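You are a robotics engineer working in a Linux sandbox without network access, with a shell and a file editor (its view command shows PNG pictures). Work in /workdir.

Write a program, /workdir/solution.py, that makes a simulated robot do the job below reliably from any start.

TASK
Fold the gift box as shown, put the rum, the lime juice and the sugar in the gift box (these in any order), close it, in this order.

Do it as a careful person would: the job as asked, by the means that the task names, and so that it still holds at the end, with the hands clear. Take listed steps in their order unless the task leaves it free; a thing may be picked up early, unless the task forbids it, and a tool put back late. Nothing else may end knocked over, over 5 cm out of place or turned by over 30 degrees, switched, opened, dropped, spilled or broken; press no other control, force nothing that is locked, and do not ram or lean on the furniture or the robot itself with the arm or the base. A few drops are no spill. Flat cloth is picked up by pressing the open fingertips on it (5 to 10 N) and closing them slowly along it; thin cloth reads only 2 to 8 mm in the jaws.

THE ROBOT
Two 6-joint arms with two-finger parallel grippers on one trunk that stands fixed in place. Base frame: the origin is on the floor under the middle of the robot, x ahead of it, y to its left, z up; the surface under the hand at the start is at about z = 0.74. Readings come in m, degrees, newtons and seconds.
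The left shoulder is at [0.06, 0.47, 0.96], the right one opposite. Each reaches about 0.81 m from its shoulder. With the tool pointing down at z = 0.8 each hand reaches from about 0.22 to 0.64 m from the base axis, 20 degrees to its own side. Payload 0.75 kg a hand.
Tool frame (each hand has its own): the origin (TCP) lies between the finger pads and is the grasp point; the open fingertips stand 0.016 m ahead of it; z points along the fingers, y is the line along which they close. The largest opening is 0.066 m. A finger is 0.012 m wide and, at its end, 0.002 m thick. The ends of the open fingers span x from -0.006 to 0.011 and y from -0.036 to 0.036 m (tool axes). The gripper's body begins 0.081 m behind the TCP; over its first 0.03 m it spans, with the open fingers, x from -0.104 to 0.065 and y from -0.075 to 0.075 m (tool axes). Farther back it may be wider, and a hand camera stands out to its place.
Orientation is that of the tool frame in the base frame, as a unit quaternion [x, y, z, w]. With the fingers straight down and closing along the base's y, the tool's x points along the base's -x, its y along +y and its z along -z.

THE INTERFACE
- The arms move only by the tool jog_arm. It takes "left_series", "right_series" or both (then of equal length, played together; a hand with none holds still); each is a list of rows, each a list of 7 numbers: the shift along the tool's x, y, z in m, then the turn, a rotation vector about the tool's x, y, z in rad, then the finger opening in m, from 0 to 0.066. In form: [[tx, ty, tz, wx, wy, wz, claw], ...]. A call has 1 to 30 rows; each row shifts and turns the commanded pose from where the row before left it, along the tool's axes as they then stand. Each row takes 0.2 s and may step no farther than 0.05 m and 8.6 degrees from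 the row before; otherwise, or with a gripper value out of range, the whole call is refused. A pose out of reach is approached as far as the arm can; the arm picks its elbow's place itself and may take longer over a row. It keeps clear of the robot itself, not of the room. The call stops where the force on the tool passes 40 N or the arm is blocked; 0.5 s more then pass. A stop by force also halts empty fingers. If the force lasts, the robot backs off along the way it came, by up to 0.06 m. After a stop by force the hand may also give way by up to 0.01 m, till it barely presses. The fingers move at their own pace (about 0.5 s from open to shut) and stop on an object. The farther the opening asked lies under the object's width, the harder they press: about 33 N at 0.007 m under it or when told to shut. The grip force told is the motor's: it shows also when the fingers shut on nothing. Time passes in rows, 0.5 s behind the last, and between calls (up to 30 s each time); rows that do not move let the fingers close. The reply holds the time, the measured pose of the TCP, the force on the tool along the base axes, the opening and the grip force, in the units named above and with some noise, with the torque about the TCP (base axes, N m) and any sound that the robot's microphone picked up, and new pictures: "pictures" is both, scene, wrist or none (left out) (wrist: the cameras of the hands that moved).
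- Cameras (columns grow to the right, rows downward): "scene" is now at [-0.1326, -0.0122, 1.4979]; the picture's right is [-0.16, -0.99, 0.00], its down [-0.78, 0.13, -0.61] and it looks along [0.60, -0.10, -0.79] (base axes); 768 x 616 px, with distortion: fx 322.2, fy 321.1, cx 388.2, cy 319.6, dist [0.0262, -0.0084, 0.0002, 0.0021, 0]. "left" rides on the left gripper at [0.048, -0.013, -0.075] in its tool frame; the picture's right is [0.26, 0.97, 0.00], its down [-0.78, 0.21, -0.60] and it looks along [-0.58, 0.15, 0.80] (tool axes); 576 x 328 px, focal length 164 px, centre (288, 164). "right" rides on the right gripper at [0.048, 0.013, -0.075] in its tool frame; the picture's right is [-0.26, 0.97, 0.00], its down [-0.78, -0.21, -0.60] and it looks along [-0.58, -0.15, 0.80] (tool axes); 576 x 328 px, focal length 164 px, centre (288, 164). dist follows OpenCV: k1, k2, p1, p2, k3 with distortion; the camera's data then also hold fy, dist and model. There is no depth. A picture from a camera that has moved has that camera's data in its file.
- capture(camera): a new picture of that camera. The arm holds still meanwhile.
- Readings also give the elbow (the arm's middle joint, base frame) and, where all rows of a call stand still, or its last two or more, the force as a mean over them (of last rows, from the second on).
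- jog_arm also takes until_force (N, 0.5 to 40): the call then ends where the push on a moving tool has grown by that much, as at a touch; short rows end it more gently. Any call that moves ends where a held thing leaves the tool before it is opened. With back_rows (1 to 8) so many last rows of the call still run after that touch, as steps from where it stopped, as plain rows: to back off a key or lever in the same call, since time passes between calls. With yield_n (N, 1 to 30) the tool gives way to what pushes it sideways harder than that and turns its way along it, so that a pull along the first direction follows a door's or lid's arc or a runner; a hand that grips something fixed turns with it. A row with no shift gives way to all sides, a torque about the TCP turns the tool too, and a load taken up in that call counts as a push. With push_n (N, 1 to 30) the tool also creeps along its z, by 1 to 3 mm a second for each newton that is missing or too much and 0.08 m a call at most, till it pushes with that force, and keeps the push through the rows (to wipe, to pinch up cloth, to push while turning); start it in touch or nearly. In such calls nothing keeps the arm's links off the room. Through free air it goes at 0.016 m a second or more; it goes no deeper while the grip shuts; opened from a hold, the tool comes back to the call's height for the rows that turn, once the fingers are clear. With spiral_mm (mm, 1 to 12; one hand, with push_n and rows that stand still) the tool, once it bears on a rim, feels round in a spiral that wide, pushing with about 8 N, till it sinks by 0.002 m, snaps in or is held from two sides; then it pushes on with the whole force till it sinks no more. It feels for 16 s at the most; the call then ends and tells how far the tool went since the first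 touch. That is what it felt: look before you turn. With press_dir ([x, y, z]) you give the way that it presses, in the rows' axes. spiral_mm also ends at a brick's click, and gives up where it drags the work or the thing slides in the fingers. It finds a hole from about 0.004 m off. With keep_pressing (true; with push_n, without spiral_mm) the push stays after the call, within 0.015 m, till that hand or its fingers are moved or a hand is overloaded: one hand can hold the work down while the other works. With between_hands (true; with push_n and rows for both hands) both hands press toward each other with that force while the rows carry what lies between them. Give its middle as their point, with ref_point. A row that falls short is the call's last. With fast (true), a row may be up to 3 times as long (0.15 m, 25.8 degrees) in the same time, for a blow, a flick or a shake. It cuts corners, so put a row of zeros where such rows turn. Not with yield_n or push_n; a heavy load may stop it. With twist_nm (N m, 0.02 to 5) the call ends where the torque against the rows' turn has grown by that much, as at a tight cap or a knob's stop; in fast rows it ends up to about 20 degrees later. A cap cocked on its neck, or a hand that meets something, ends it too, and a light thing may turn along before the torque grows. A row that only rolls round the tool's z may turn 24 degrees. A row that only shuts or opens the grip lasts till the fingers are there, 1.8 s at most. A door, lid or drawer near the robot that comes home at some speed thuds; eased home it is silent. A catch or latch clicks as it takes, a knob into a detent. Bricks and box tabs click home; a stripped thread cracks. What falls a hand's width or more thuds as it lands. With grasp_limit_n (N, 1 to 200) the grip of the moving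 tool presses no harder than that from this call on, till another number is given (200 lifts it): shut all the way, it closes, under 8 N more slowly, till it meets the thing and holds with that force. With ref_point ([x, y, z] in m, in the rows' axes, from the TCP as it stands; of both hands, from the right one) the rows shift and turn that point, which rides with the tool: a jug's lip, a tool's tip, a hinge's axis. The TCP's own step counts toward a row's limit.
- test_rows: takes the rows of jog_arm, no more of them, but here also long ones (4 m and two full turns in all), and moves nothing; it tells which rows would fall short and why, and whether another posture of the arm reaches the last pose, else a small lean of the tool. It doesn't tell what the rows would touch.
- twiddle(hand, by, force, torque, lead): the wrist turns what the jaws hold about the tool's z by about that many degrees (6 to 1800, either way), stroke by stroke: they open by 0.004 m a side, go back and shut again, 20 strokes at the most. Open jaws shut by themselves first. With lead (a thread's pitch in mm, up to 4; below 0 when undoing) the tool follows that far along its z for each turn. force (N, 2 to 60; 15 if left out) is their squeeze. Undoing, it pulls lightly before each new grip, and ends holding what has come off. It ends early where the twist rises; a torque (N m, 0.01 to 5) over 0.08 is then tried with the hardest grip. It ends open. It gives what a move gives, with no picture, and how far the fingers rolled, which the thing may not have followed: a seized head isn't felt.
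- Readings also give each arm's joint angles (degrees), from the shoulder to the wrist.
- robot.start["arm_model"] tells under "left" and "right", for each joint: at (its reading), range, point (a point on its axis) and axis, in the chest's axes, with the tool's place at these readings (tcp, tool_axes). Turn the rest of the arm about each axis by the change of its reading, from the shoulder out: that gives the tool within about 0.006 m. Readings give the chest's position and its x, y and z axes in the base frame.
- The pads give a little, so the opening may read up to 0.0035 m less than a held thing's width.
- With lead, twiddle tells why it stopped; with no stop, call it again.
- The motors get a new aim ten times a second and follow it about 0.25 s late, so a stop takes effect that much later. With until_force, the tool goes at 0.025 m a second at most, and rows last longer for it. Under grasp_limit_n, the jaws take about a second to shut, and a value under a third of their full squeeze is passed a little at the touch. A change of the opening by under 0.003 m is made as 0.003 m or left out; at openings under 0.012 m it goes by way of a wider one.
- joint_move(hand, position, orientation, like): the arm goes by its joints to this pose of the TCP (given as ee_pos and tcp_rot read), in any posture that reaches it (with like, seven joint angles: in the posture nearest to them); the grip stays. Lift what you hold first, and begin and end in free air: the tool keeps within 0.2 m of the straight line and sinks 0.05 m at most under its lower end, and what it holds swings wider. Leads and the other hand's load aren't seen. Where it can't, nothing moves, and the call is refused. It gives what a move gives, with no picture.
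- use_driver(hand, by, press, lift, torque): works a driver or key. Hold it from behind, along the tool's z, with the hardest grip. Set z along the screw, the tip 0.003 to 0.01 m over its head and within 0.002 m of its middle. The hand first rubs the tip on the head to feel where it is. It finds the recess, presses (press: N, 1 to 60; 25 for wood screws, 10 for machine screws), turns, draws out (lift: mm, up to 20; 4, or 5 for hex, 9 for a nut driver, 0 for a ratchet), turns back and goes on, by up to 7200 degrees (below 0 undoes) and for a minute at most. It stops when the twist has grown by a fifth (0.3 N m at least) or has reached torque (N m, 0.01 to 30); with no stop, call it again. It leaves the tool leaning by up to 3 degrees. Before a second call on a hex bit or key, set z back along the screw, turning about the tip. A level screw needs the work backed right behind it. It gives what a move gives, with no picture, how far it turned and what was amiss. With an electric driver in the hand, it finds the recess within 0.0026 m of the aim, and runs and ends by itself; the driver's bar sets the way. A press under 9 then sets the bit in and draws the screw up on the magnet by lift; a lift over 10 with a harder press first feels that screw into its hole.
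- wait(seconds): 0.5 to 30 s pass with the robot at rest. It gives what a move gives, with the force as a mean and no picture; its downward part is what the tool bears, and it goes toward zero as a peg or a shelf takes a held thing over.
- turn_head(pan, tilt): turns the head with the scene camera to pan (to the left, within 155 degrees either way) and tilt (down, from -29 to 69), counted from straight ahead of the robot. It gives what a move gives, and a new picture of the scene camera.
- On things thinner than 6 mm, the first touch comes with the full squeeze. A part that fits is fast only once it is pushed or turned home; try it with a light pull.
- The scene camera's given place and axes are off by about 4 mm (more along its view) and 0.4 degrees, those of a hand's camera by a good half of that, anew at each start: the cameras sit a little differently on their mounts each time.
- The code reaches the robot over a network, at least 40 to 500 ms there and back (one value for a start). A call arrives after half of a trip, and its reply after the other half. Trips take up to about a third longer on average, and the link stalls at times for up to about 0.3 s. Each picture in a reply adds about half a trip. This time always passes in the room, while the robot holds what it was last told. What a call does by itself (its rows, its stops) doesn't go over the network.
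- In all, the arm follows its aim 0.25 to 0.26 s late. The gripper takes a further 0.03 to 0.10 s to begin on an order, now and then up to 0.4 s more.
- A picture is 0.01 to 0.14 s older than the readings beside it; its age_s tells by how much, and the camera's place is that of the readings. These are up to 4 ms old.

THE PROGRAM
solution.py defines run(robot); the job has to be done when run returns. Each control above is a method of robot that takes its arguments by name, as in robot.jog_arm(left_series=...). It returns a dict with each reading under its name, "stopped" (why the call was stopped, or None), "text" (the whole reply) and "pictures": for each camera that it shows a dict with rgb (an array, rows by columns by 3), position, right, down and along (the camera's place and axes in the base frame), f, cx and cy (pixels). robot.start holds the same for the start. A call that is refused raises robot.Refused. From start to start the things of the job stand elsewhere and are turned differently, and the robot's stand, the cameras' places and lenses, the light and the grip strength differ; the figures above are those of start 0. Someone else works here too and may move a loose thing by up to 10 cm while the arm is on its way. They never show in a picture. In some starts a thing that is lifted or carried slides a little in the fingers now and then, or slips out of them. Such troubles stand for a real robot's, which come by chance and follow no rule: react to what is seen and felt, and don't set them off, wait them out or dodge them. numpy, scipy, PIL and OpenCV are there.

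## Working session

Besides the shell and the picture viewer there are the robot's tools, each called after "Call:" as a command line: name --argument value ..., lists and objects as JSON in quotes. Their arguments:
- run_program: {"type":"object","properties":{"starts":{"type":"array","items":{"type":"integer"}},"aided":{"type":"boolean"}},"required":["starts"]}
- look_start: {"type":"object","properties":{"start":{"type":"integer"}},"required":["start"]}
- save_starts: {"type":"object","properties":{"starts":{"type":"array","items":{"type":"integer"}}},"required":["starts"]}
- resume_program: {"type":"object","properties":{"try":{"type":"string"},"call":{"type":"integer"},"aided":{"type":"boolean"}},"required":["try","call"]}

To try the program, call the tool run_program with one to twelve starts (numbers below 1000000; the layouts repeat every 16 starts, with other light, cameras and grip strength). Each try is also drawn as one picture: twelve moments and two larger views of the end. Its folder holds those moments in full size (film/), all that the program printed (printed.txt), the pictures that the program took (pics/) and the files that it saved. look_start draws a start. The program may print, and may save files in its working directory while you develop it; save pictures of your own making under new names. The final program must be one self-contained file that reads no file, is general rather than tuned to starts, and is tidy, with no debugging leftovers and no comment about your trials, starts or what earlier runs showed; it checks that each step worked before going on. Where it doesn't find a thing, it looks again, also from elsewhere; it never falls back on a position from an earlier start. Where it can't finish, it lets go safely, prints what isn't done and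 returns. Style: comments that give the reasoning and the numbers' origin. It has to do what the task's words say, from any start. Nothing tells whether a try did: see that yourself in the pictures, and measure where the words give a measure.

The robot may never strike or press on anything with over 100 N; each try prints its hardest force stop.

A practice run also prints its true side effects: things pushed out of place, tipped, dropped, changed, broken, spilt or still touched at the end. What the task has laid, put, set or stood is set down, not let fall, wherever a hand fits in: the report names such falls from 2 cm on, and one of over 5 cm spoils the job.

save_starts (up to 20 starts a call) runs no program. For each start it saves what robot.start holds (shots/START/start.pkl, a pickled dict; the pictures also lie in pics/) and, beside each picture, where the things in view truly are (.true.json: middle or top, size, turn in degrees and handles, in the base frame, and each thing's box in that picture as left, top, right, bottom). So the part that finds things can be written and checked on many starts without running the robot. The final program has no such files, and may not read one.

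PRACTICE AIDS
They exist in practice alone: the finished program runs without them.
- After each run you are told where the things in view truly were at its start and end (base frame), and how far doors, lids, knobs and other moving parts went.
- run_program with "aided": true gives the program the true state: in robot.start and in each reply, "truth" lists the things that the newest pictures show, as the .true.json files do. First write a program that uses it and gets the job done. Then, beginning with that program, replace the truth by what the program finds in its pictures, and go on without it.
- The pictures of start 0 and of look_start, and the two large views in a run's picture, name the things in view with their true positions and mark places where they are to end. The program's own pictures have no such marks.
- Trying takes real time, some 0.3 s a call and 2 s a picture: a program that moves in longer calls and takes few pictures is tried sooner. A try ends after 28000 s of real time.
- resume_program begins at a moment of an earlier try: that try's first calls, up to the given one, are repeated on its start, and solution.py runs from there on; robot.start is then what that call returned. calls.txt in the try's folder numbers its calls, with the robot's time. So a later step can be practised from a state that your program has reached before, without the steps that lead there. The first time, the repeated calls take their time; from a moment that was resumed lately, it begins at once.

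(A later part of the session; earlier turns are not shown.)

```bash
cd /workdir; cat dev/job.py
```

```text
U, V, UP = np.eye(3)
OWN = {"left": 1, "right": -1}
SIDE = {1: "far", -1: "near"}


def spin(axis, degrees):
    return turn(np.asarray(axis, float) * np.radians(degrees))


def spot(x, y, yaw=0.0):
    return frame(spin(UP, yaw), [x, y, TABLE])


def lifted(pose, height):
    return frame(pos=height / 1000 * UP) @ pose


def tool(lean_u, lean_v, az):
    """Orientation with the wrist leaning by these degrees toward +u and +v; the fingers close toward azimuth az."""
    z = -unit([np.tan(np.radians(lean_u)), np.tan(np.radians(lean_v)), 1])
    y = np.array([np.cos(np.radians(az)), np.sin(np.radians(az)), 0])
    y = unit(y - z * (y @ z))
    return np.c_[np.cross(y, z), y, z]


def astride(out, side, roll, lean):
    """Orientation that closes across a crease: finger `side` is the outer one, the wrist is rolled outward by
    `roll` and leans along the crease (toward UP x out) by `lean` degrees."""
    y = side * out
    return spin(np.cross(UP, out), roll) @ spin(out, -lean) @ np.c_[np.cross(y, -UP), y, -UP]


def heel(rot):
    """From the middle of a fingertip to its lower corner (mm)."""
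    return rot[:, 0] * np.clip(2.5 - 100 * rot[2, 0], -6, 11)


def radial(out, degrees, r, off=0.0):
    """The point r along a panel that is folded up by this angle, and off its middle plane on the outer side."""
    c, s = np.cos(np.radians(degrees)), np.sin(np.radians(degrees))
    return out * (r * c + off * s) + UP * (r * s - off * c)


def need(condition, otherwise):
    if not condition:
        raise Stop(otherwise)


class Bench:
    """What all steps share: places in the box's axes, looking, parking, and moving the box."""

    def __init__(self, robot):
        self.robot, self.body = robot, Body(robot)
        self.arms, self.eye = self.body.arms, Tracker(self.body)
        self.edge, self.attempt, self.states = 0.25, 0, [{}]

    def at(self, place, rot):
        """Pose for a place (mm) and an orientation in the box's axes."""
        return self.eye.box @ frame(rot, np.array(place, float) / 1000)

    def on(self, panel, place, rot, angles):
        """Pose that rides on a panel, given in the flat blank's coordinates (mm), for these changed angles."""
        return folded(self.eye.box, self.eye.angles | angles)[panel] @ frame(rot, np.array(place, float) / 1000)

    def where(self, hand):
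        return apply(inverse(self.eye.box), self.arms[hand].pose[:3, 3]) * 1000

    def force(self, force):
        return self.eye.box[:3, :3] @ np.asarray(force, float)

    def holds(self, hand, least, most):
        return least < self.arms[hand].width * 1000 < most

    def rise(self, hand, height):
        pose = self.arms[hand].aim
        if pose[2, 3] < TABLE + height / 1000 - 0.002:
            self.body.move(hand, [frame(pose[:3, :3], [*pose[:2, 3], TABLE + height / 1000])], 0.015)

    def over(self, hand, pose, opening, height=85):
        """Brings the hand over a pose, above the walls."""
        self.rise(hand, height)
        self.body.swing(hand, frame(pose[:3, :3], [*pose[:2, 3], TABLE + height / 1000]), opening / 1000)

    def park(self, hand, x=0.33, y=0.42):
        pose = frame(tool(0, 0, 90), [x, OWN[hand] * y, TABLE + 0.22])
        if gap(self.arms[hand].aim, pose)[0] > 0.03:
            self.rise(hand, 110)
            self.body.swing(hand, pose)
            self.body.anchor(hand)

    def release(self, hand, by=12):
        self.body.grip(hand, min(OPEN, self.arms[hand].width + by / 1000), grasp_limit_n=200)

    def withdraw(self):
        """Lets go and takes both hands away, each first backward along its fingers; the one that holds the box goes last."""
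        self.body.carrying = None
        for hand in sorted(HANDS, key=lambda hand: hand != self.body.last):
            arm = self.arms[hand]
            for move in (lambda: self.release(hand, 45) if arm.width > 0.001 else None,
                         lambda: self.body.move(hand, [arm.aim @ frame(pos=-0.04 * UP)], 0.01), lambda: self.park(hand)):
                try:
                    move()
                except (Stop, self.robot.Refused) as stop:
                    print("on the way back:", stop)

    def settle(self, hand, pose, within=0.0012):
        """Corrects for where the joints' friction left the hand."""
        arm = self.arms[hand]
        self.body.move(hand, [pose], 0.008)
        for _ in range(2):
            miss = pose[:3, 3] - arm.pose[:3, 3]
            if np.linalg.norm(miss[:2]) < within:
                break
            self.body.move(hand, [frame(pos=miss * [0.8, 0.8, 0]) @ arm.aim] * 2)

    def look(self, camera, options=({},)):
        self.eye.loosen()
        seen = self.eye.look(camera, None, 3, options) or self.eye.look("scene", None, 3, options)
        need(seen, "the box isn't seen where it was")

    def locate(self):
        """Finds the box anew, from other places of the hands and the head if need be."""
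        yaws = np.degrees(yaw_of(self.eye.box)) + np.arange(-48, 49, 4)
        for x, y, pan in ((0.33, 0.42, 0), (0.25, 0.6, 12), (0.45, 0.62, -12)):
            for hand in HANDS:
                self.park(hand, x, y)
            self.robot.turn_head(pan=pan, tilt=55)
            if self.eye.search(yaws, self.states):
                return
        raise Stop("the box isn't found")

    def calibrate(self):
        """Shows the blank to each hand's camera in six postures, which tells the joints' zero errors."""
        if self.attempt:
            self.eye = Tracker(self.body)
            self.locate()
        before = self.eye.box
        for hand, s in OWN.items():
            seen = 0
            for i, (x, y, z, lean_u, lean_v, az) in enumerate(2 * (
                    (300, 130, 150, 15, 0, 50), (340, 220, 120, 0, 0, 0), (350, 100, 110, 0, 30, 0),
                    (400, 130, 110, -25, 10, 80), (430, 180, 100, 0, 10, 20), (330, 40, 100, -10, 35, -20))):
                if i >= 6 and seen >= 5:
                    break
                self.body.swing(hand, frame(tool(lean_u, s * lean_v, 90 + s * (az - 90)), [x / 1000, s * y / 1000, TABLE + z / 1000]), OPEN)
                seen += self.eye.look(hand, tries=6)
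            self.park(hand)
            need(seen >= 4, f"the {hand} camera doesn't show the blank")
        view = self.eye.capture("scene")
        need(self.eye.look("scene", view) and gap(before, self.eye.box)[0] < 0.025, "the blank was moved meanwhile")
        self.edge = table_edge(view, self.eye.camera("scene", view, self.eye.state))

    def hold(self, hand, u, v, lean_u=-10, lean_v=30, force=10):
        """Pins the board down with the shut fingers."""
        rot = tool(lean_u, OWN[hand] * lean_v, 90)
        pose = self.at(np.array([u, v, 3.0]) - heel(rot), rot)
        self.over(hand, pose, 0)
        self.body.move(hand, [lifted(pose, 10)], 0.012)
        self.body.move(hand, [pose], 0.003, push=-3 * UP)
        self.body.press(hand, -force * UP)

    def slide(self, goal, force=6):
        """Drags the blank to the goal pose with a fingertip of each hand."""
        for within in (8, 8, 10, 12, 15, 20):
            for hand in HANDS:
                self.park(hand)
            self.eye.loosen(0.01, 0.05)
            self.look("scene")
            shift, angle = gap(self.eye.box, goal)
            if shift < within / 1000 and angle < 0.4 * within:
                return
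            flat = self.eye.angles["front wall"] < 20
            for hand, v, lean in (("left", 130, 15) if flat else ("left", 10, 0), ("right", -200, 15)):
                x = apply(self.eye.box, v / 1000 * V)[0]
                self.hold(hand, np.clip((0.38 - x) * 1000, -60, 60), v, lean_u=0, lean_v=lean, force=force)
            start, tips = self.eye.box, {hand: arm.aim for hand, arm in self.arms.items()}
            n = int(np.clip(max(shift / 0.006, angle / 1.5), 4, 30))
            shifts = [blend(start, goal, s) @ inverse(start) for s in np.linspace(0, 1, n + 1)[1:]]
            drag = lambda tip: 0.4 * unit((shifts[-1] @ tip - tip)[:3, 3]) - UP
            self.body.together(**{hand: ([m @ tip for m in shifts], [force * drag(tip)] * n) for hand, tip in tips.items()})
            self.eye.place(goal)
        raise Stop("the blank doesn't slide to its place")

    def take_front(self):
        """The left hand grips the double front wall."""
        pose = lambda: self.at([0, 93.3, 14], astride(V, 1, 0, 0))
        if not (self.holds("left", 6, 11) and gap(self.arms["left"].pose, pose())[0] < 0.015):
            self.over("left", pose(), 40)
            self.look("left")
            self.body.move("left", [pose()], 0.01)
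            self.body.grip("left", 0, 5, grasp_limit_n=200)
            need(self.holds("left", 6, 11), "the fingers missed the front wall")

    def carry(self, goal):
        """Drags the box by its front wall, and keeps hold of it."""
        self.take_front()
        grip = inverse(self.eye.box) @ self.arms["left"].aim
        goal = frame(goal[:3, :3], [*goal[:2, 3], self.eye.box[2, 3]])
        self.body.move("left", [blend(self.eye.box, goal, s) @ grip for s in np.linspace(0, 1, 4 + int(gap(self.eye.box, goal)[1] / 3))[1:]], 0.01)
        self.eye.place(self.arms["left"].pose @ inverse(grip))

    def work_place(self, x=0.362, inside=0.09, y=0.07):
        """Where the box lies for the work: at x, but with its middle this far inside the table's edge."""
        return spot(max(x, self.edge + inside), y)

    def first_place(self):
        """The near side is folded farther out, where its ear lies on the table and the hand clears the robot's plate."""
        return self.work_place(0.403 + 0.006 * min(self.attempt, 2), 0.135, 0.075) @ frame(spin(UP, -1))


class Tray(Bench):
    """Folds the sides, the ears and the front wall."""

    def pinch(self, su, hover, squeeze, inward, down=11, upto=42):
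        """Lifts a flat side: one finger presses the floor by the crease, the other takes the side's edge and rolls up."""
        hand, arm, body = "left", self.arms["left"], self.body
        out, side, edge, opening = su * U, 1, np.array([su * 144.7, 74, 0]), 61
        rot = lambda tilt: spin(np.cross(UP, out), tilt) @ astride(out, side, 0, 0)
        # Places are those of the outer fingertip.
        pose = lambda place, tilt: self.at(place - side * opening / 2 * rot(tilt)[:, 1], rot(tilt))
        tip = lambda finger: apply(inverse(self.eye.box) @ arm.pose, finger * side * arm.width / 2 * V) * 1000
        self.over(hand, pose(edge, 0), opening, 75)
        body.move(hand, [pose(edge + 12 * out + 35 * UP, 0)], 0.012, grasp_limit_n=200)
        self.look(hand)
        opening = arm.width * 1000

        def touch(place, tilt, force):
            body.move(hand, [pose(place, tilt)], 0.003, push=-3 * UP)
            body.press(hand, -force * UP, 3)

        self.settle(hand, pose(edge + 1 * out + 10 * UP, 0))
        touch(edge + 1 * out + 2 * UP, 0, 6)
        board = tip(-1)[2]
        log('      inner', tip(-1), tip(1))
        body.move(hand, [pose(edge + 7 * out + 8 * UP, 6)], 0.004)
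        touch(edge + 7 * out - UP, 6, 6)
        table = tip(1)[2]
        log('      outer', tip(-1), tip(1))
        body.move(hand, [pose(edge - 2 * out + table * UP, 6)], 0.002, push=self.force(-2 * UP - 4 * out))
        log('      slid', tip(-1), tip(1))
        level, trim = np.degrees(np.arcsin((board - table - hover) / opening)), 0.0
        for _ in range(4):
            body.move(hand, [pose(tip(1) * [1, 1, 0] + (table + hover) * UP, level + trim)] * 2, push=self.force(-down * UP - 2 * out))
            miss = level - np.degrees(np.arcsin((tip(-1) - tip(1))[2] / opening))
            log('      set', tip(-1), tip(1), level, '%.2f' % miss, arm.force)
            if abs(miss) < 0.25:
                break
            trim += miss
        body.press(hand, self.force(-down * UP - inward * out), 1)
        body.grip(hand, 0, 6, grasp_limit_n=squeeze)
        log('      shut', tip(-1), tip(1), arm.width * 1000)
        if self.holds(hand, 48, 65):
            pivot, opening, angles = tip(-1), arm.width * 1000, np.linspace(0, upto, 15)[1:]
            body.trace(hand, [pose(pivot + 2 * np.sin(np.radians(t)) * UP + radial(out, t - level, opening), level + trim - t) for t in angles],
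                       [self.force(-down * (1 - t / 150) * UP - inward * (1 - t / 80) * out) for t in angles])
        log('      rolled', tip(-1), tip(1), arm.force, arm.width * 1000)
        held = self.holds(hand, 42, 65)
        body.move(hand, [lifted(arm.aim, 6)] * 2, opening=min(OPEN, arm.width + 0.006), grasp_limit_n=200)
        body.grip(hand, OPEN, 1)
        body.move(hand, [self.at([*self.where(hand)[:2], 70], rot(-0.6 * upto))], 0.012)
        return held

    def sweep(self, hand, crease, width, start, upto, roll, lean, dwell=1.0):
        """Folds a panel along the box's side, whose edge stands off the table, with the inner face of the outer finger."""
        body, su = self.body, int(np.sign(crease[0]))
        out, side, crease = su * U, -su * OWN[hand], np.array([*crease, 1.5])

        def pose(angle, start, shift=np.zeros(3)):
            rho = np.interp(angle, [50, 130], [roll, 0])
            rot = astride(out, side, rho, lean)
            depth = np.clip((radial(out, start, width, 1.5)[2] - 2) / np.cos(np.radians(roll)), 6, 15)
            tip = radial(out, angle, width, 1.5) - np.interp(angle, [min(start, 65), 70], [depth, 11]) * radial(out, max(angle, 90 - rho), 1)
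            return self.at(crease + tip + shift - heel(rot) - 33 * side * rot[:, 1], rot)

        def push(angle):
            return self.force(radial(out, angle + 90, 1.2 + angle / 40) - out * np.interp(angle, [35, 70], [3, 0]))

        self.over(hand, pose(25, 25, 10 * out), 66, 90)
        body.move(hand, [pose(25, 25, 10 * out + 60 * UP)], 0.012, grasp_limit_n=200)
        self.look(hand)
        body.move(hand, [pose(start, start, 10 * out + 25 * UP), pose(start, start, 10 * out), pose(start, start, 2 * out)], 0.006)
        body.move(hand, [pose(start, start)] * 3, push=push(start))
        angles = np.arange(start, upto + 1, 3)[1:]
        body.trace(hand, [pose(a, start) for a in angles], [push(a) for a in angles])
        # The board resists more toward the end, and the soft arm lags by that: push on till the finger is there.
        lag = lambda: 1000 * (self.arms[hand].pose - pose(angles[-1], start))[2, 3]
        first = lag()
        for more in (1.6, 2.2, 2.8):
            snap('      swept')
            log('        lag', lag(), self.where(hand), self.arms[hand].force)
            if lag() < 3.5 or self.arms[hand].force[2] > 24:
                break
            body.move(hand, [pose(angles[-1], start)] * 2, push=more * push(angles[-1]))
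        self.robot.wait(seconds=dwell)
        body.move(hand, [pose(a, start) for a in np.arange(upto, min(70, upto - 30), -9)])
        self.rise(hand, 90)
        return first

    def fold_side(self, su):
        wall, *ears = (SIDE[su] + part for part in (" side", " front ear", " back ear"))
< truncated lines 303-653 >
... _, _, ahead, down in stations]

    def close(self):
        body = self.body
        self.states = [{"back wall": wall, "lid": lid} for wall, lid in ((88, 93), (86, 75), (55, 42), (47, 36))]
        now = lambda: (self.eye.angles["back wall"], self.eye.angles["lid"])
        if sum(now()) > 171:
            return
        if sum(now()) < 130:
            self.carry(self.work_place())
            self.release("left", 30)
            self.rise("left", 90)

        def corner(gape, reach, roll, opening):
            rot = astride(V, 1, max(roll - gape, -4), 0)
            tip = np.array([0, -100.4, 54.3]) + radial(V, gape, reach, -1.5) - 2.5 * rot[:, 0]
            return box @ frame(rot, (tip + opening / 2 * rot[:, 1]) / 1000)

        box = self.eye.box
        body.swing("left", corner(9, 228, 45, 0), 0)
        self.eye.loosen(0.005, 0.05)
        self.look("left")
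        box = self.eye.box
        body.move("left", [corner(-4, 212, 40, 0), corner(-4, 200.5, 40, 0)], 0.008)
        body.swing("right", lifted(self.on_lid(*now(), off=60), 30), 0)
        self.look("right")
        wall, lid = now()
        body.move("right", [self.on_lid(wall, lid, off=10)], 0.01)
        pushed = (86, 52, 2, 3)
        body.trace("right", *self.lid_push(np.vstack([np.linspace((wall, lid, 0, 0), (85, lid, 2, 0), 14), np.linspace((85, lid, 2, 0), pushed, 6)])))
        snap('      raised'); log('        ', self.where("right"))
        body.move("left", [corner(gape, 228, 38, 0) for gape in (0, 18, 36, 52)], 0.02)
        snap('      left up')
        body.move("left", [corner(52, 162, 38, 66)], opening=OPEN)
        last = (52, 162, 38, 66)
        for grip, back, down, push, rows in (((24, 156, 38, 66), 0, 0.5, (86, 70, 2, 3), 14), ((21, 146, 42, 39), 3, 1, (86, 72, 2.5, 3), 6),
                                             ((9.5, 146, 42, 39), 3, 2, (87, 82, 3, 3), 10), ((8.5, 146, 20, 45), 0, 2, (87, 83, 3, 3), 6),
                                             ((6, 150, 6, 60), 0, 3, (88, 85, 3, 3), 4), ((-0.5, 153, 0, 60), 0, 6, (90, 91, 6, 8), 10)):
            self.arms["left"].opening = grip[3] / 1000
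            body.together(left=([corner(*step) for step in np.linspace(last, grip, rows + 1)[1:]], [self.force(-back * V - down * UP)] * rows),
                          right=self.lid_push(np.linspace(pushed, push, rows + 1)[1:]))
            last, pushed = grip, push
            snap('      %s' % (grip,)); snap('        ', "left"); log('        ', self.where("left"), self.where("right"), self.arms["left"].force, self.arms["right"].force)
            left = self.arms["left"]
            need(left.pose[2, 3] < corner(*grip)[2, 3] + 0.012 and left.force[2] < 14 + 3 * down, "the lid doesn't go down")
        body.move("right", [self.on_lid(90, 90)] * 3, push=-3 * UP)
        body.move("right", [self.on_lid(90, 90, off=10)], 0.002)
        body.move("right", [self.on_lid(90, 90, -30, 60)], 0.01)
        snap('      right off')
        body.move("left", [corner(0, 153, 0, 60), corner(4, 153, 4, 60)], 0.002)
        for hand in HANDS:
            self.park(hand)
        snap('      parked')
        self.robot.wait(seconds=10)
        self.look("scene", self.states)
        need(sum(now()) > 171, "the lid doesn't stay shut")


class Job(Lid):
    """Handles the things, and runs the steps."""

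    def __init__(self, robot):
        super().__init__(robot)
        self.done, self.things = set(), {}

    def survey(self, item):
        """Finds a thing with the scene camera, with the hands moved out of the way if need be."""
        for x, y in ((0.33, 0.42), (0.25, 0.25), (0.27, 0.62), (0.5, 0.6)):
            for hand in HANDS:
                self.park(hand, x, y)
            view = self.eye.capture("scene")
            camera = self.eye.camera("scene", view, self.eye.state)
            score, pose = max((item.find(view, camera, (0.49, s * 0.33), (0.28, 0.33)) for s in (1, -1)), key=lambda found: found[0])
            if score > item.sure:
                self.things[item] = pose
                return
        raise Stop(f"the {item.name} isn't found")

    def in_reach(self, hand, *poses):
        postures = (self.arms[hand].posture(pose) for pose in poses)
        return all(q is not None and q[2] > np.radians(22) and q[4] > np.radians(15) and abs(q[5]) < np.radians(160) for q in postures)

    @staticmethod
    def grip_on(item, roll, lean, az):
        """The fingers' pose in the thing's axes: by its heavy part, 12 mm down its sides."""
        return frame(tool(roll, lean, az), np.array([0, -10 * bool(item.marks), item.height - 12]) / 1000)

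    def pick(self, hand, item, grip, opening=66):
        body, pose = self.body, self.things[item]
        self.over(hand, pose @ grip, opening, 110)
        for height in (95, 45):
            for _ in range(3):
                body.move(hand, [lifted(pose @ grip, height)], 0.015, grasp_limit_n=200)
                view = self.eye.capture(hand)
                camera = self.eye.camera(hand, view, self.eye.state)
                score, seen = item.refine(view, camera, pose)
                if score < item.sure:
                    score, seen = item.find(view, camera, pose[:2, 3], (0.12, 0.12), pose[2, 3])
                need(score > item.least, f"the {item.name} isn't under the hand")
                if not item.marks and gap(seen, pose)[1] > 90:
                    seen = seen @ frame(spin(UP, 180))
                (shift, angle), pose = gap(seen, pose), seen
                self.things[item] = pose
                need(angle < 60, f"the {item.name} lies another way round")
                if shift < 0.02 and angle < 10:
                    break
        self.settle(hand, lifted(pose @ grip, 22), 0.002)
        body.move(hand, [pose @ grip], 0.005)
        body.grip(hand, 0, 6, grasp_limit_n=22)
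        need(self.holds(hand, item.width - 6, item.width + 4), f"the fingers missed the {item.name}")
        grip = frame(grip[:3, :3], [0, *(inverse(pose) @ self.arms[hand].pose)[1:3, 3]])
        body.carrying = hand, item, pose @ grip
        return grip

    def convey(self, hand, goal):
        """Along a straight line, turning about the upright the way round that the wrist allows."""
        arm = self.arms[hand]
        start, q = arm.aim, arm.goal + arm.error
        angle, end = yaw_of(goal @ inverse(start)), arm.posture(goal)
        need(end is not None, f"the {hand} hand can't reach {goal[:3, 3].round(3)}")
        wrist = (end - q)[[0, 5]] @ arm.axes[[0, 5], 2]
        angle += 2 * np.pi * round((wrist - angle) / (2 * np.pi))
        turned = lambda s: frame(turn([0, 0, s * angle]) @ start[:3, :3], blend(start, goal, s)[:3, 3])
        self.body.move(hand, [turned(s) for s in np.linspace(0, 1, int(abs(angle) / 0.1) + 2)[1:-1]] + [goal], 0.015)

    def set_down(self, hand, item, pose):
        arm = self.arms[hand]
        for height in (26, 8):
            self.settle(hand, lifted(pose, height), 0.002)
        self.body.move(hand, [frame(pos=(pose[2, 3] - arm.pose[2, 3] - 0.0015) * UP) @ arm.aim] * 3, 0.004)
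        need(self.holds(hand, item.width - 6, item.width + 4), f"the {item.name} slipped from the fingers")
        self.body.carrying = None
        self.body.grip(hand, item.width / 1000 + 0.007, 4, grasp_limit_n=200)
        self.body.move(hand, [lifted(pose, 25), lifted(pose, 75)], 0.008)

    def put_back(self):
        """A thing that is still in the fingers after a failure goes back to where it was taken from."""
        if self.body.carrying:
            hand, item, pose = self.body.carrying
            if self.holds(hand, item.width - 6, item.width + 4):
                self.body.move(hand, [self.arms[hand].aim] * 2)
                if gap(self.arms[hand].pose, pose)[0] > 0.06:
                    self.rise(hand, 80)
                    self.convey(hand, lifted(pose, 66))
                self.set_down(hand, item, pose)

    def in_the_way(self, item, pose):
        """Whether the blank or the hands would meet a thing that lies here while the box is folded."""
        corners = apply(pose, item.corners)
        if ((corners[:, 0] < 0.575) & (corners[:, 1] > -0.41) & (corners[:, 1] < 0.385)).any():
            return True
        for s in np.linspace(0, 1, 6):
            u, v, _ = apply(inverse(blend(self.eye.box, self.first_place(), s)), corners).T * 1000
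            if ((np.abs(u) < 160) & (v > -395) & (v < 225)).any() and s > 0:
                return True
        return False

    def shift(self, item):
        """Lays a thing on a free spot at the side, well in reach."""
        pose = self.things[item]
        hand = "left" if pose[1, 3] > 0 else "right"
        others = [other[:2, 3] for thing, other in self.things.items() if thing is not item]
        goals = [spot(x, OWN[hand] * y, yaw) for x in np.arange(max(0.32, self.edge + 0.07), 0.54, 0.03)
                 for y in np.arange(0.44, 0.57, 0.02) for yaw in np.degrees(yaw_of(pose)) + np.arange(-90, 91, 30)]
        goals = [g for g in goals if all(np.linalg.norm(g[:2, 3] - other) > 0.135 for other in others) and not self.in_the_way(item, g)]
        goals.sort(key=lambda g: gap(g, pose) @ np.array([1, 0.001]))
        grips = (self.grip_on(item, roll, lean, az) for roll in (0, 8, -8) for lean in (0, 12, -12, 24, -24, 36, -36, 45, -45) for az in (0, 180))
        for grip in grips:
            if self.in_reach(hand, pose @ grip, lifted(pose @ grip, 100)):
                goal = next((g for g in goals[:40] if self.in_reach(hand, g @ grip, lifted(g @ grip, 75))), None)
                if goal is not None:
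                    break
        else:
            raise Stop(f"the {item.name} is out of reach")
        grip = self.pick(hand, item, grip)
        self.rise(hand, 45)
        self.convey(hand, lifted(goal @ grip, 35))
        self.set_down(hand, item, goal @ grip)
        self.things[item] = goal

    def clear_table(self):
        for item in ITEMS:
            self.survey(item)
        for _ in range(2 * len(ITEMS)):
            blocking = [item for item in ITEMS if self.in_the_way(item, self.things[item])]
            if not blocking:
                return
            self.shift(blocking[0])
            self.survey(blocking[0])
        raise Stop("a thing stays in the way")

    def turn_box(self):
        """Turns the open box to face the robot, so that both hands can come in low over its sides."""
        self.park("right")
        goal = spot(self.work_place()[0, 3], -0.02, 90)
        for _ in range(3):
            self.carry(goal)
            self.release("left", 25)
            self.park("left")
            self.eye.loosen(0.008, 0.08)
            self.look("scene")
            if gap(self.eye.box, goal)[0] < 0.02 and gap(self.eye.box, goal)[1] < 8:
                return
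        raise Stop("the box doesn't turn")

    def load(self, item):
        self.survey(item)
        inside = np.abs((inverse(self.eye.box) @ self.things[item])[:2, 3]).max() < 0.1
        goal = lambda: self.eye.box @ item.place
        for _ in range(2):
            pose = lifted(self.things[item], 3 * inside)
            hand = "left" if pose[1, 3] > self.eye.box[1, 3] else "right"
            ways = [(self.grip_on(item, 0, -8, az), flip) for az in ((0, 180) if item.marks else (0,)) for flip in ((0,) if item.marks else (0, 180))]
            ways = [(grip, flip) for grip, flip in ways if self.in_reach(
                hand, goal() @ grip, *(lifted(pose @ frame(spin(UP, flip)) @ grip, z) for z in (0, 100)))]
            if ways or inside:
                break
            self.shift(item)
        need(ways, f"the {item.name} is out of reach")
        grip, flip = min(ways, key=lambda way: inside * gap(pose @ frame(spin(UP, way[1])), goal())[1])
        self.things[item] = pose @ frame(spin(UP, flip))
        grip = self.pick(hand, item, grip, item.width + 11 if inside else 66)
        held = item.place @ grip
        beside = lambda u, z: self.at([u, 25, held[2, 3] * 1000 + z], held[:3, :3])
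        if inside:
            self.rise(hand, 78)
            self.convey(hand, lifted(goal() @ grip, 64))
        else:
            self.rise(hand, 45)
            self.convey(hand, beside(OWN[hand] * 185, 32))
            self.body.move(hand, [beside(OWN[hand] * 170, 64), beside(held[0, 3] * 1000, 64), lifted(goal() @ grip, 64)], 0.012)
        self.body.move(hand, [lifted(goal() @ grip, 40)], 0.012)
        self.look(hand)
        self.set_down(hand, item, goal() @ grip)
        self.body.move(hand, [beside(held[0, 3] * 1000, 100)], 0.012)
        self.eye.loosen()
        view = self.eye.capture(hand)
        self.eye.look(hand, view)
        score, pose = item.refine(view, self.eye.camera(hand, view, self.eye.state), goal())
        self.body.move(hand, [beside(OWN[hand] * 185, 100)])
        need(score > item.least, f"the {item.name} isn't seen in the box")
        log('      placed', apply(inverse(self.eye.box), pose[:3, 3]) * 1000, np.abs(apply(inverse(self.eye.box) @ pose, item.corners)).max(0) * 1000)
        u, v, _ = apply(inverse(self.eye.box) @ pose, item.corners).T * 1000
        need(np.abs(u).max() < 85 and v.max() < 85 and v.min() > -104, f"the {item.name} lies where the lid has to go")
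        self.things[item] = pose

    def steps(self):
        return [("find the blank", self.locate), ("calibrate the hands", self.calibrate), ("clear the table", self.clear_table),
                *((f"fold the {SIDE[su]} side", partial(self.fold_side, su)) for su in (-1, 1)),
                ("tuck the front ears", partial(self.tuck_ears, 1)), ("tuck the back ears", partial(self.tuck_ears, -1)),
                ("fold the front wall", self.fold_front),
                *((f"crease the {SIDE[su]} back ear", partial(self.flatten_ear, su)) for su in SIDE),
                ("raise the back wall", self.raise_back_wall),
                *((f"fold the {SIDE[su]} wing", partial(self.fold_wing, su)) for su in SIDE),
                ("fold the flap", self.fold_flap), ("crease the lid", self.crease_lid),
                ("raise the back wall again", self.raise_back_wall), ("turn the box", self.turn_box),
                *((f"put in the {item.name}", partial(self.load, item)) for item in ITEMS),
                ("close the box", self.close)]

    def retreat(self):
        try:
            self.put_back()
        except (Stop, self.robot.Refused) as stop:
            print("putting back:", stop)
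        self.withdraw()

    def do(self, name, action, tries=6):
        """Tries a step till its checks pass; between tries the hands go away and the box is found anew."""
        self.states = [{}]
        for self.attempt in range(tries):
            try:
                if self.attempt:
                    self.locate()
                action()
                return True
            except (Stop, self.robot.Refused) as stop:
                print(f"{name}: {stop}")
                self.retreat()
        return False
```

```bash
cd /workdir; sed -n 300,660p dev/job.py
```

```text
    def fold_side(self, su):
        wall, *ears = (SIDE[su] + part for part in (" side", " front ear", " back ear"))
        standing = {wall: 92} | dict.fromkeys(ears, -40)
        self.states = [standing, *({wall: angle} | dict.fromkeys(ears, 0) for angle in (10, 55))]
        self.slide(self.first_place() if su < 0 else self.work_place(inside=0.055, y=0.085))
        self.hold("right", -su * 10, -85, -su * 8, force=15)
        for recipe in [None] * bool(self.attempt) + [(0.2, 9, 5), (0.0, 11, 6), (0.5, 8, 7), (0.2, 12, 5), (0.0, 9, 8)]:
            if recipe:
                held = self.pinch(su, *recipe)
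                self.eye.expect(6, {wall: 20 if held else 4})
                if not held:
                    continue
            if self.sweep("left", (su * 91.5, 50), 53.2, 17, 168, *((10, 20) if su > 0 else (8, 0))) > -1.5:
                self.eye.expect(5, standing)
                return
        raise Stop("the side doesn't come up")

    def tuck_ear(self, su, sv):
        """Takes an ear of a standing side by its faces and swings it inward."""
        body, wall = self.body, SIDE[su] + " side"
        ear, hand = SIDE[su] + (" front ear" if sv > 0 else " back ear"), "left" if sv > 0 else "right"
        lean = (-5, -6) if su > 0 > sv else (0, 0)

        def pose(stand, angle):
            panel = folded(np.eye(4), {wall: stand, ear: angle})[ear]
            place = apply(panel, np.array([su * 131.5, sv * 129.1, 1.5]) / 1000) * 1000
            return self.at(place, tool(*lean, np.degrees(np.arctan2(*(-su * sv * panel[1::-1, 2])))))

        self.over(hand, pose(self.eye.angles[wall], self.eye.angles[ear]), 55)
        self.look(hand, [{ear: a} for a in (-30, 0, 30, 75)] if self.attempt and self.eye.angles[ear] > 0 else [{}])
        stand, start = self.eye.angles[wall], self.eye.angles[ear]
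        body.move(hand, [lifted(pose(stand, start), 25), pose(stand, start)], 0.01, opening=0.045)
        body.grip(hand, 0, 6, grasp_limit_n=6)
        need(self.holds(hand, 1, 8), "the fingers missed the ear")
        self.eye.expect(4, {ear: 75})
        lean_out = lambda a: np.interp(a, [50, 110], [min(stand, 80), min(stand, 86)])
        body.move(hand, [pose(lean_out(a), a) for a in np.arange(start, 148, 5)])
        need(self.holds(hand, 1, 8), "the ear slipped from the fingers")
        body.move(hand, [pose(min(stand, 88), a) for a in np.arange(145, 79, -5)])
        self.release(hand, 22)
        self.rise(hand, 85)

    def pinch_ear(self, su):
        """Squeezes a tucked front ear toward its side, so that it comes to rest behind the front wall's crease."""
        body, rot = self.body, astride(su * U, -su, 0, 0)
        # The outer finger stands this far outside the side's middle, and the fingers' rear edge is at v.
        pose = lambda outside, v, opening: self.at([su * (91.5 + outside - opening / 2), v + 11, 37], rot)
        way = (9, 122, 50), (9, 75, 50), (3, 58, 30), (1.5, 55, 15)
        self.over("left", pose(*way[0]), 50, 75)
        self.look("left")
        body.move("left", [pose(*way[0])], 0.01, grasp_limit_n=200)
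        for place in (*way[1:], way[2], way[1], (9, 100, 50)):
            body.move("left", [pose(*place)] * 2, 0.004, opening=place[2] / 1000, gradually=True)
        self.rise("left", 85)
        self.eye.expect(3, {SIDE[su] + " front ear": 88})

    def tuck_ears(self, sv):
        """One hand pins the far end of the blank while the other tucks both ears of its own end."""
        self.slide(self.work_place(0.37, 0.07, 0.078))
        self.hold("right" if sv > 0 else "left", 0, -sv * 125)
        for su in (1, -1):
            if (su, sv) not in self.done:
                self.tuck_ear(su, sv)
                self.done.add((su, sv))
        for su in (-1, 1) if sv > 0 else ():
            self.pinch_ear(su)

    def front_pose(self, v, z, roll, opening=0.0, lean=0.0):
        """The inner fingertip of the left hand is at (v, z)."""
        rot = astride(V, 1, roll, -lean)
        return self.at(np.array([12, v, z]) + rot[:, 1] * opening / 2, rot)

    def take_near_side(self):
        rot = astride(-U, -1, 0, 22)
        pose = lambda stand, back=0: self.at(np.array([-91.5, -15, 1.5]) + radial(-U, stand, 37.2) - back * rot[:, 2], rot)
        self.over("right", pose(self.eye.angles["near side"], 45), 50)
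        self.look("right")
        stand = self.eye.angles["near side"]
        self.body.move("right", [pose(stand, 30), pose(stand)], 0.01, opening=0.035)
        self.body.grip("right", 0, 6, grasp_limit_n=200)
        need(self.holds("right", 1, 6), "the fingers missed the near side")
        self.body.move("right", [pose(90)] * 2)
        return pose(90)

    def lift_front(self):
        """Raises the straight front wall by its end; gives the way on for the left hand."""
        body, pose = self.body, self.front_pose
        tip = lambda a: np.array([0, 96.7, 1.5]) + radial(V, a, 111, 4) - np.interp(a, [10, 60, 90], [8, 13, 20]) * radial(V, max(a, 72), 1)
        held = self.take_near_side()
        self.over("left", pose(228, 35, 35), 0, 125)
        body.move("left", [pose(228, 35, 35)], 0.012)
        self.look("left")
        start = self.eye.angles["front wall"]
        if start < 20:
            # Lifted by its side, the blank lets a fingertip under the wall's end.
            body.move("left", [pose(222, 4, 42)], 0.008)
            body.move("right", [lifted(held, 30)], 0.006)
            snap("      tipped", "left"); snap("      tipped"); log('        ', self.where("left"), self.where("right"))
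            body.move("left", [pose(212, 3, 42), pose(200, 5, 42)], 0.003, push=self.force(-2.5 * V))
            snap("      under", "left"); snap("      under"); log('        ', self.where("left"), self.where("right"))
            body.move("right", [held], 0.005)
        body.press("right", -8 * UP)
        angles = np.arange(max(10, start - 25), 91, 2.5)
        body.trace("left", [pose(*tip(a)[1:], np.interp(a, [10, 50, 90], [42, 35, 22])) for a in angles],
                   [self.force(-np.interp(a, [20, 50], [4, 1.5]) * V) for a in angles])
        snap("      lifted")
        return (84, 92, 22, 0), (70, 86, 22, 22), (61, 74, 22, 54), (57, 60, 22, 52)

    def catch_front(self):
        """Comes down astride a front wall that has sprung half open; gives the way on for the left hand."""
        self.take_near_side()
        self.body.press("right", -8 * UP)
        self.over("left", self.front_pose(90, 100, 35, 66), 66, 100)
        self.look("left")
        return (90, 78, 35, 66), (80, 72, 35, 60), (62, 60, 25, 52)

    def fold_front(self):
        body, pose, creases = self.body, self.front_pose, ("front wall", "wall top", "inner wall")
        self.states = [dict(zip(creases, angles)) for angles in ((5, 5, 0), (50, 0, 0), (50, 35, 3), (50, 55, 38), (52, 34, 72), (90, 76, 103))]
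        self.slide(self.work_place())
        if self.eye.angles["front wall"] < 75:
            body.clicks = 0
        way = self.lift_front() if self.eye.angles["inner wall"] < 35 else self.catch_front()
        self.eye.expect(6, dict(zip(creases, (52, 34, 72))))
        for place in (*way, (58, 47, 18, 46), (62, 35, 10, 38, 7), (68, 24, 4, 32, 14), (74, 18, 0, 28, 20)):
            body.move("left", [pose(*place)], 0.004, opening=place[3] / 1000, gradually=True, grasp_limit_n=200)
            snap('      way %s'%(place,)); log('        ', self.where("left"), self.arms["left"].force)
        # The tabs scrape over the floor and jam there, unless the inner finger lifts the wall a little as it pushes.
        for _ in range(3):
            body.grip("left", 0, 4, grasp_limit_n=200)
            snap('      shut', "left")
            body.move("left", [pose(86, self.where("left")[2] + 5, 8, 12, 20)] * 4)
            snap('      lifted', "left")
            if self.holds("left", 6, 10):
                break
            body.grip("left", 0.027)
            body.move("left", [pose(78, 10, 0, 27, 20)], 0.004)
        need(self.holds("left", 6, 10), "the inner wall isn't between the fingers")
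        body.move("left", [pose(88.5, self.where("left")[2] - 3, -2, 9, 20)] * 4)
        snap('      low', "left")
        self.release("right", 25)
        self.eye.expect(0, dict(zip(creases, (90, 82, 99))) | {f"{s} {p}": 90 for s in SIDE.values() for p in ("side", "front ear")})
        if body.clicks < 2:
            self.press_ridge()
        self.park("right")
        self.release("left", 25)
        self.rise("left", 85)

    def press_ridge(self):
        """While the left hand holds the tabs over their slots, a right fingertip presses them home."""
        body, rot = self.body, tool(-6, -24, 0)
        ridge = lambda: self.at(np.array([-68, 90.5, 57]) - 2.5 * rot[:, 0], rot)
        self.over("right", ridge(), 0, 95)
        self.eye.loosen(0.006, 0.03)
        self.look("right")
        self.settle("right", lifted(ridge(), 8))
        body.grip("left", 0, 2, grasp_limit_n=8)
        body.move("right", [ridge()], 0.003, push=-4 * UP)
        for force in (9, 12, 14):
            body.press("right", -force * UP)
            snap('      press %d' % force, "left"); log('        ', self.where("right"), self.arms["right"].force, self.arms["left"].width * 1000)
            if body.clicks >= 2:
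                break
        body.move("right", [lifted(ridge(), 15), frame(pos=self.force([0, -0.06, 0.05])) @ ridge()], 0.008)
        need(body.clicks >= (2 if self.attempt < 2 else 1), "the tabs didn't click home")

    def flatten_ear(self, su):
        """Pushes a back ear on till it lies against its side."""
        body, hand, rot = self.body, "right", astride(-V, -1, 30, 0)

        def pose(angle):
            along = np.array([-su * np.sin(np.radians(angle)), -np.cos(np.radians(angle)), 0])
            centre = np.array([su * 91.5, -93.1, 53]) + 42 * along - 10 * su * np.cross(along, UP)
            return self.at(centre + 15 * rot[:, 2] - 2.5 * rot[:, 0], rot)

        self.carry(self.work_place())
        self.over(hand, pose(50), 0)
        self.look(hand)
        body.move(hand, [pose(50)], 0.01)
        angles = np.arange(55, 176, 5)
        body.trace(hand, [pose(a) for a in angles], [self.force(su * np.clip((a - 150) / 10, 0, 1) * U) for a in angles])
        self.robot.wait(seconds=3)
        body.move(hand, [pose(a) for a in np.arange(175, 69, -10)] + [lifted(pose(70), 45)])
        self.eye.expect(0, {SIDE[su] + " back ear": 100})


class Lid(Tray):
    """Folds the wings, the flap and the back wall, and closes the box."""

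    def tipped(self, degrees):
        """Change of the box's pose when it is tipped forward about its front edge."""
        edge = self.at([0, 98.2, 0], np.eye(3))
        return edge @ frame(spin(U, -degrees)) @ inverse(edge)

    def behind(self, tip, roll=45):
        """The shut right fingertips are at this place, with the wrist leaning back."""
        rot = astride(-V, -1, roll, 0)
        return self.at(np.array(tip) - 2.5 * rot[:, 0], rot)

    def raise_back_wall(self):
        """The left hand tips the box so that the right fingertips get under the back wall, and lowers it as they push."""
        body, self.states = self.body, [{"back wall": wall} for wall in (40, 20, 0)]
        self.park("right")
        self.carry(self.work_place())
        held, start = self.arms["left"].aim, max(self.eye.angles["back wall"] - 8, 0)
        tilt = lambda wall: np.interp(wall, [0, 92], [42, 8])

        def pose(wall, off=0):
            tip = np.array([0, -96.7, 1.5]) + radial(-V, wall, 42, 2 + off)
            return self.tipped(tilt(wall)) @ self.behind(tip, np.interp(wall, [0, 92], [120, 50]))

        def swing_wall(angles, force):
            push = [self.force(radial(-V, a + tilt(a) + 90, force * (0.2 + a / 115))) for a in angles]
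            body.together(left=([self.tipped(tilt(a)) @ held for a in angles], [-f for f in push]), right=([pose(a) for a in angles], push))

        clear = lambda wall: frame(pos=self.force(-0.28 * V)) @ pose(wall, 30)
        body.swing("right", clear(start), 0)
        self.look("right")
        body.move("left", [self.tipped(t) @ held for t in np.linspace(0, tilt(start), 12)[1:]], 0.01)
        snap('      tipped')
        body.move("right", [pose(start, 30)])
        snap('      in')
        body.move("right", [pose(start)], 0.006)
        snap('      touch')
        swing_wall(np.linspace(start, 92, 30), 5)
        snap('      up'); log('        ', self.arms["right"].pose[:3, 3] * 1000 - pose(92)[:3, 3] * 1000, self.arms["right"].force, self.arms["left"].force)
        self.robot.wait(seconds=20)
        swing_wall(np.linspace(92, 30, 14), 0)
        body.move("right", [pose(30, 30), clear(30)])
        body.move("left", [self.tipped(t) @ held for t in np.linspace(tilt(30), 0, 10)[1:]] + [held], 0.01)
        self.park("right")
        self.eye.expect(6, {"lid": self.eye.angles["lid"]})
        self.look("scene", self.states)
        need(self.eye.angles["back wall"] > 27, "the back wall doesn't stay up")

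    def look_at_lid(self, options=({},)):
        self.eye.expect(4, {crease: self.eye.angles[crease] for crease in ("back wall", "lid")})
        self.eye.loosen(0.004, 0.04)
        self.look("right", options)

    def fold_wing(self, su):
        body, hand, wing = self.body, "right", SIDE[su] + " wing"
        rot = spin(UP, su * (15 + 5 * su)) @ np.c_[-U, UP, V]
        pose = lambda a, back=0: self.on(wing, [su * 121, -304 - back, 1.5], rot, {wing: a})
        self.states = [{wing: a} for a in (0, 35, 74, 96)]
        self.take_front()
        body.swing(hand, pose(self.eye.angles[wing], 90), 0.05)
        self.look_at_lid(self.states if self.attempt else [{}])
        start = self.eye.angles[wing]
        if start < 62:
            body.move(hand, [pose(start)], 0.012)
            body.grip(hand, 0, 4, grasp_limit_n=200)
            need(self.holds(hand, 0.8, 6), "the fingers missed the wing")
            self.eye.expect(6, {wing: 74})
            body.move(hand, [pose(a) for a in np.arange(start, 141, 5)])
            self.robot.wait(seconds=2)
            snap('      bent')
            need(self.holds(hand, 0.8, 6), "the wing slipped from the fingers")
            body.move(hand, [pose(a) for a in np.arange(140, 70, -6)])
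            body.grip(hand, 0.03, 2)
            body.move(hand, [pose(70, 90)], 0.015)
        self.squeeze_wing(su)
        self.look_at_lid([{wing: 74}, {wing: 96}])
        need(self.eye.angles[wing] > 87, "the wing doesn't stay upright")

    def squeeze_wing(self, su):
        """Presses a wing nearly flat, with one finger on its edge and the other behind the lid."""
        body = self.body

        def pose(inside, behind, slant, opening, back=0):
            """The lower finger is this far inside the crease and behind the lid; the upper one is slanted outward."""
            rot = spin(V, su * slant) @ np.c_[-U, UP, V]
            lower = np.array([su * (87.2 - inside), -287 - back, -behind])
            return self.on("lid", lower + opening / 2 * rot[:, 1] - 2.5 * rot[:, 0], rot, {})

        way = (2, 10, 0, 66), (24, 10, 39, 66), (35, 10, 39, 66), (34, 7.5, 28, 55), (33, 4.5, 16, 41), (32, 0.5, 2, 26), (32, 0, 0, 14)
        body.move("right", [pose(-25, 10, 0, 66, 100)], opening=OPEN)
        self.look_at_lid()
        body.move("right", [pose(-25, 10, 0, 66), pose(*way[0])], 0.01, grasp_limit_n=14)
        snap('      around', "right")
        for place in way[1:]:
            body.move("right", [pose(*place)] * 3, 0.003, opening=place[3] / 1000, gradually=True)
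            snap('      squeeze %s' % (place,), "right"); log('        ', self.arms["right"].width * 1000)
        self.robot.wait(seconds=3)
        for place in way[-2], (22, 10, 8, 66):
            body.move("right", [pose(*place)] * 3, 0.004, opening=place[3] / 1000, gradually=True)
        body.move("right", [pose(-25, 10, 0, 66), pose(-25, 10, 0, 66, 100)], 0.012)

    def fold_flap(self):
        body, hand = self.body, "right"
        creases = "back wall", "lid", "flap"
        pose = lambda angles, back=0: self.on("flap", [0, -358 - back, 1.5], np.c_[-U, UP, V], dict(zip(creases, angles)))
        now = lambda: np.array([self.eye.angles[crease] for crease in creases])
        self.states = [dict(zip(creases, angles)) for angles in ((36, -5, 0), (30, -12, 45), (30, -12, 80))]
        self.take_front()
        body.swing(hand, pose(now(), 55), 0.05)
        self.look_at_lid()
        body.move(hand, [pose(now())], 0.012)
        body.grip(hand, 0, 4, grasp_limit_n=200)
        need(self.holds(hand, 0.8, 6), "the fingers missed the flap")
        stations = [now(), (30, -15, 60), (27, -33, 116), (27, -33, 93)]
        for a, b in zip(stations, stations[1:]):
            body.move(hand, [pose(step) for step in np.linspace(a, b, int(np.abs(np.subtract(a, b)).max() / 3) + 2)[1:]])
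            snap('      station')
        need(self.holds(hand, 0.8, 6), "the flap slipped from the fingers")
        # The outer finger stays on the flap while the inner one lifts away.
        rot = astride(-V, -1, 3, 0)
        swept = lambda angle, opening, give: self.at(np.array([0, give - 325.5, 1.5]) + radial(-V, angle, 33, 1.5) + opening / 2 * rot[:, 1], rot)
        body.move(hand, [swept(88, 3, 0)], 0.004)
        body.move(hand, [swept(92, 66, 2)], 0.011, opening=OPEN)
        snap('      opened')
        angles = np.arange(92, 135, 3)
        body.trace(hand, [swept(a, 66, 4) for a in angles], [self.force(radial(-V, a + 90, 1.2 + a / 40)) for a in angles])
        self.robot.wait(seconds=1)
        snap('      swept')
        body.move(hand, [swept(a, 66, 4) for a in np.arange(132, 71, -8)])
        body.move(hand, [frame(pos=self.force([0, -0.03, 0.02])) @ self.arms[hand].aim], 0.008)
        self.rise(hand, 150)
        self.park(hand)
        self.look("scene", self.states[1:])
        need(self.eye.angles["flap"] > 68, "the flap doesn't stay up")

    def crease_lid(self):
        """Bends the lid on its crease, so that it stands steeply and keeps off the table's things when the box is turned."""
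        body, self.states = self.body, [{"back wall": 32, "lid": lid} for lid in (25, 5, -12)]
        self.take_front()
        wall, slope = self.eye.angles["back wall"], self.eye.angles["back wall"] + self.eye.angles["lid"]

        def pose(angle, off=0):
            hinge = np.array([0, -96.7, 1.5]) + radial(-V, np.interp(angle, [slope, 112], [wall, 45]), 52.9)
            return self.behind(hinge + radial(-V, angle, 183, 3 + off) - 25 * radial(-V, max(angle, 65), 1), 42)

        first = frame(pos=self.force(-0.03 * V)) @ pose(slope - 3)
        body.swing("right", lifted(first, 70), 0)
        self.look_at_lid()
        body.move("right", [first, pose(slope - 3)], 0.01)
        body.move("right", [pose(a) for a in np.arange(slope, 113, 2.5)])
        snap('      bent')
        self.robot.wait(seconds=10)
        body.move("right", [pose(a) for a in np.arange(112, 40, -5)])
        body.move("right", [frame(pos=self.force([0, -0.05, 0.02])) @ self.arms["right"].aim])
        self.park("right")
        self.look("scene", self.states)
        need(self.eye.angles["lid"] > 10, "the lid doesn't stay up")

    def on_lid(self, wall, lid, reach=10, off=0.0):
        """The shut right fingertips stand on the lid's outer face, this far from its crease."""
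        tip = apply(folded(np.eye(4), {"back wall": wall, "lid": lid})["lid"], np.array([0, -149.6 - reach, -2 - off]) / 1000)
        return self.behind(tip * 1000, np.interp(wall + lid, [90, 180], [55, 30]))

    def lid_push(self, stations):
        """The right hand's path through stations: angles of back wall and lid, push forward and down (N)."""
        return [self.on_lid(wall, lid) for wall, lid, _, _ in stations], [self.force(ahead * V - down * UP) for _, _, ahead, down in stations]

    def close(self):
        body = self.body
        self.states = [{"back wall": wall, "lid": lid} for wall, lid in ((88, 93), (86, 75), (55, 42), (47, 36))]
        now = lambda: (self.eye.angles["back wall"], self.eye.angles["lid"])
        if sum(now()) > 171:
            return
```

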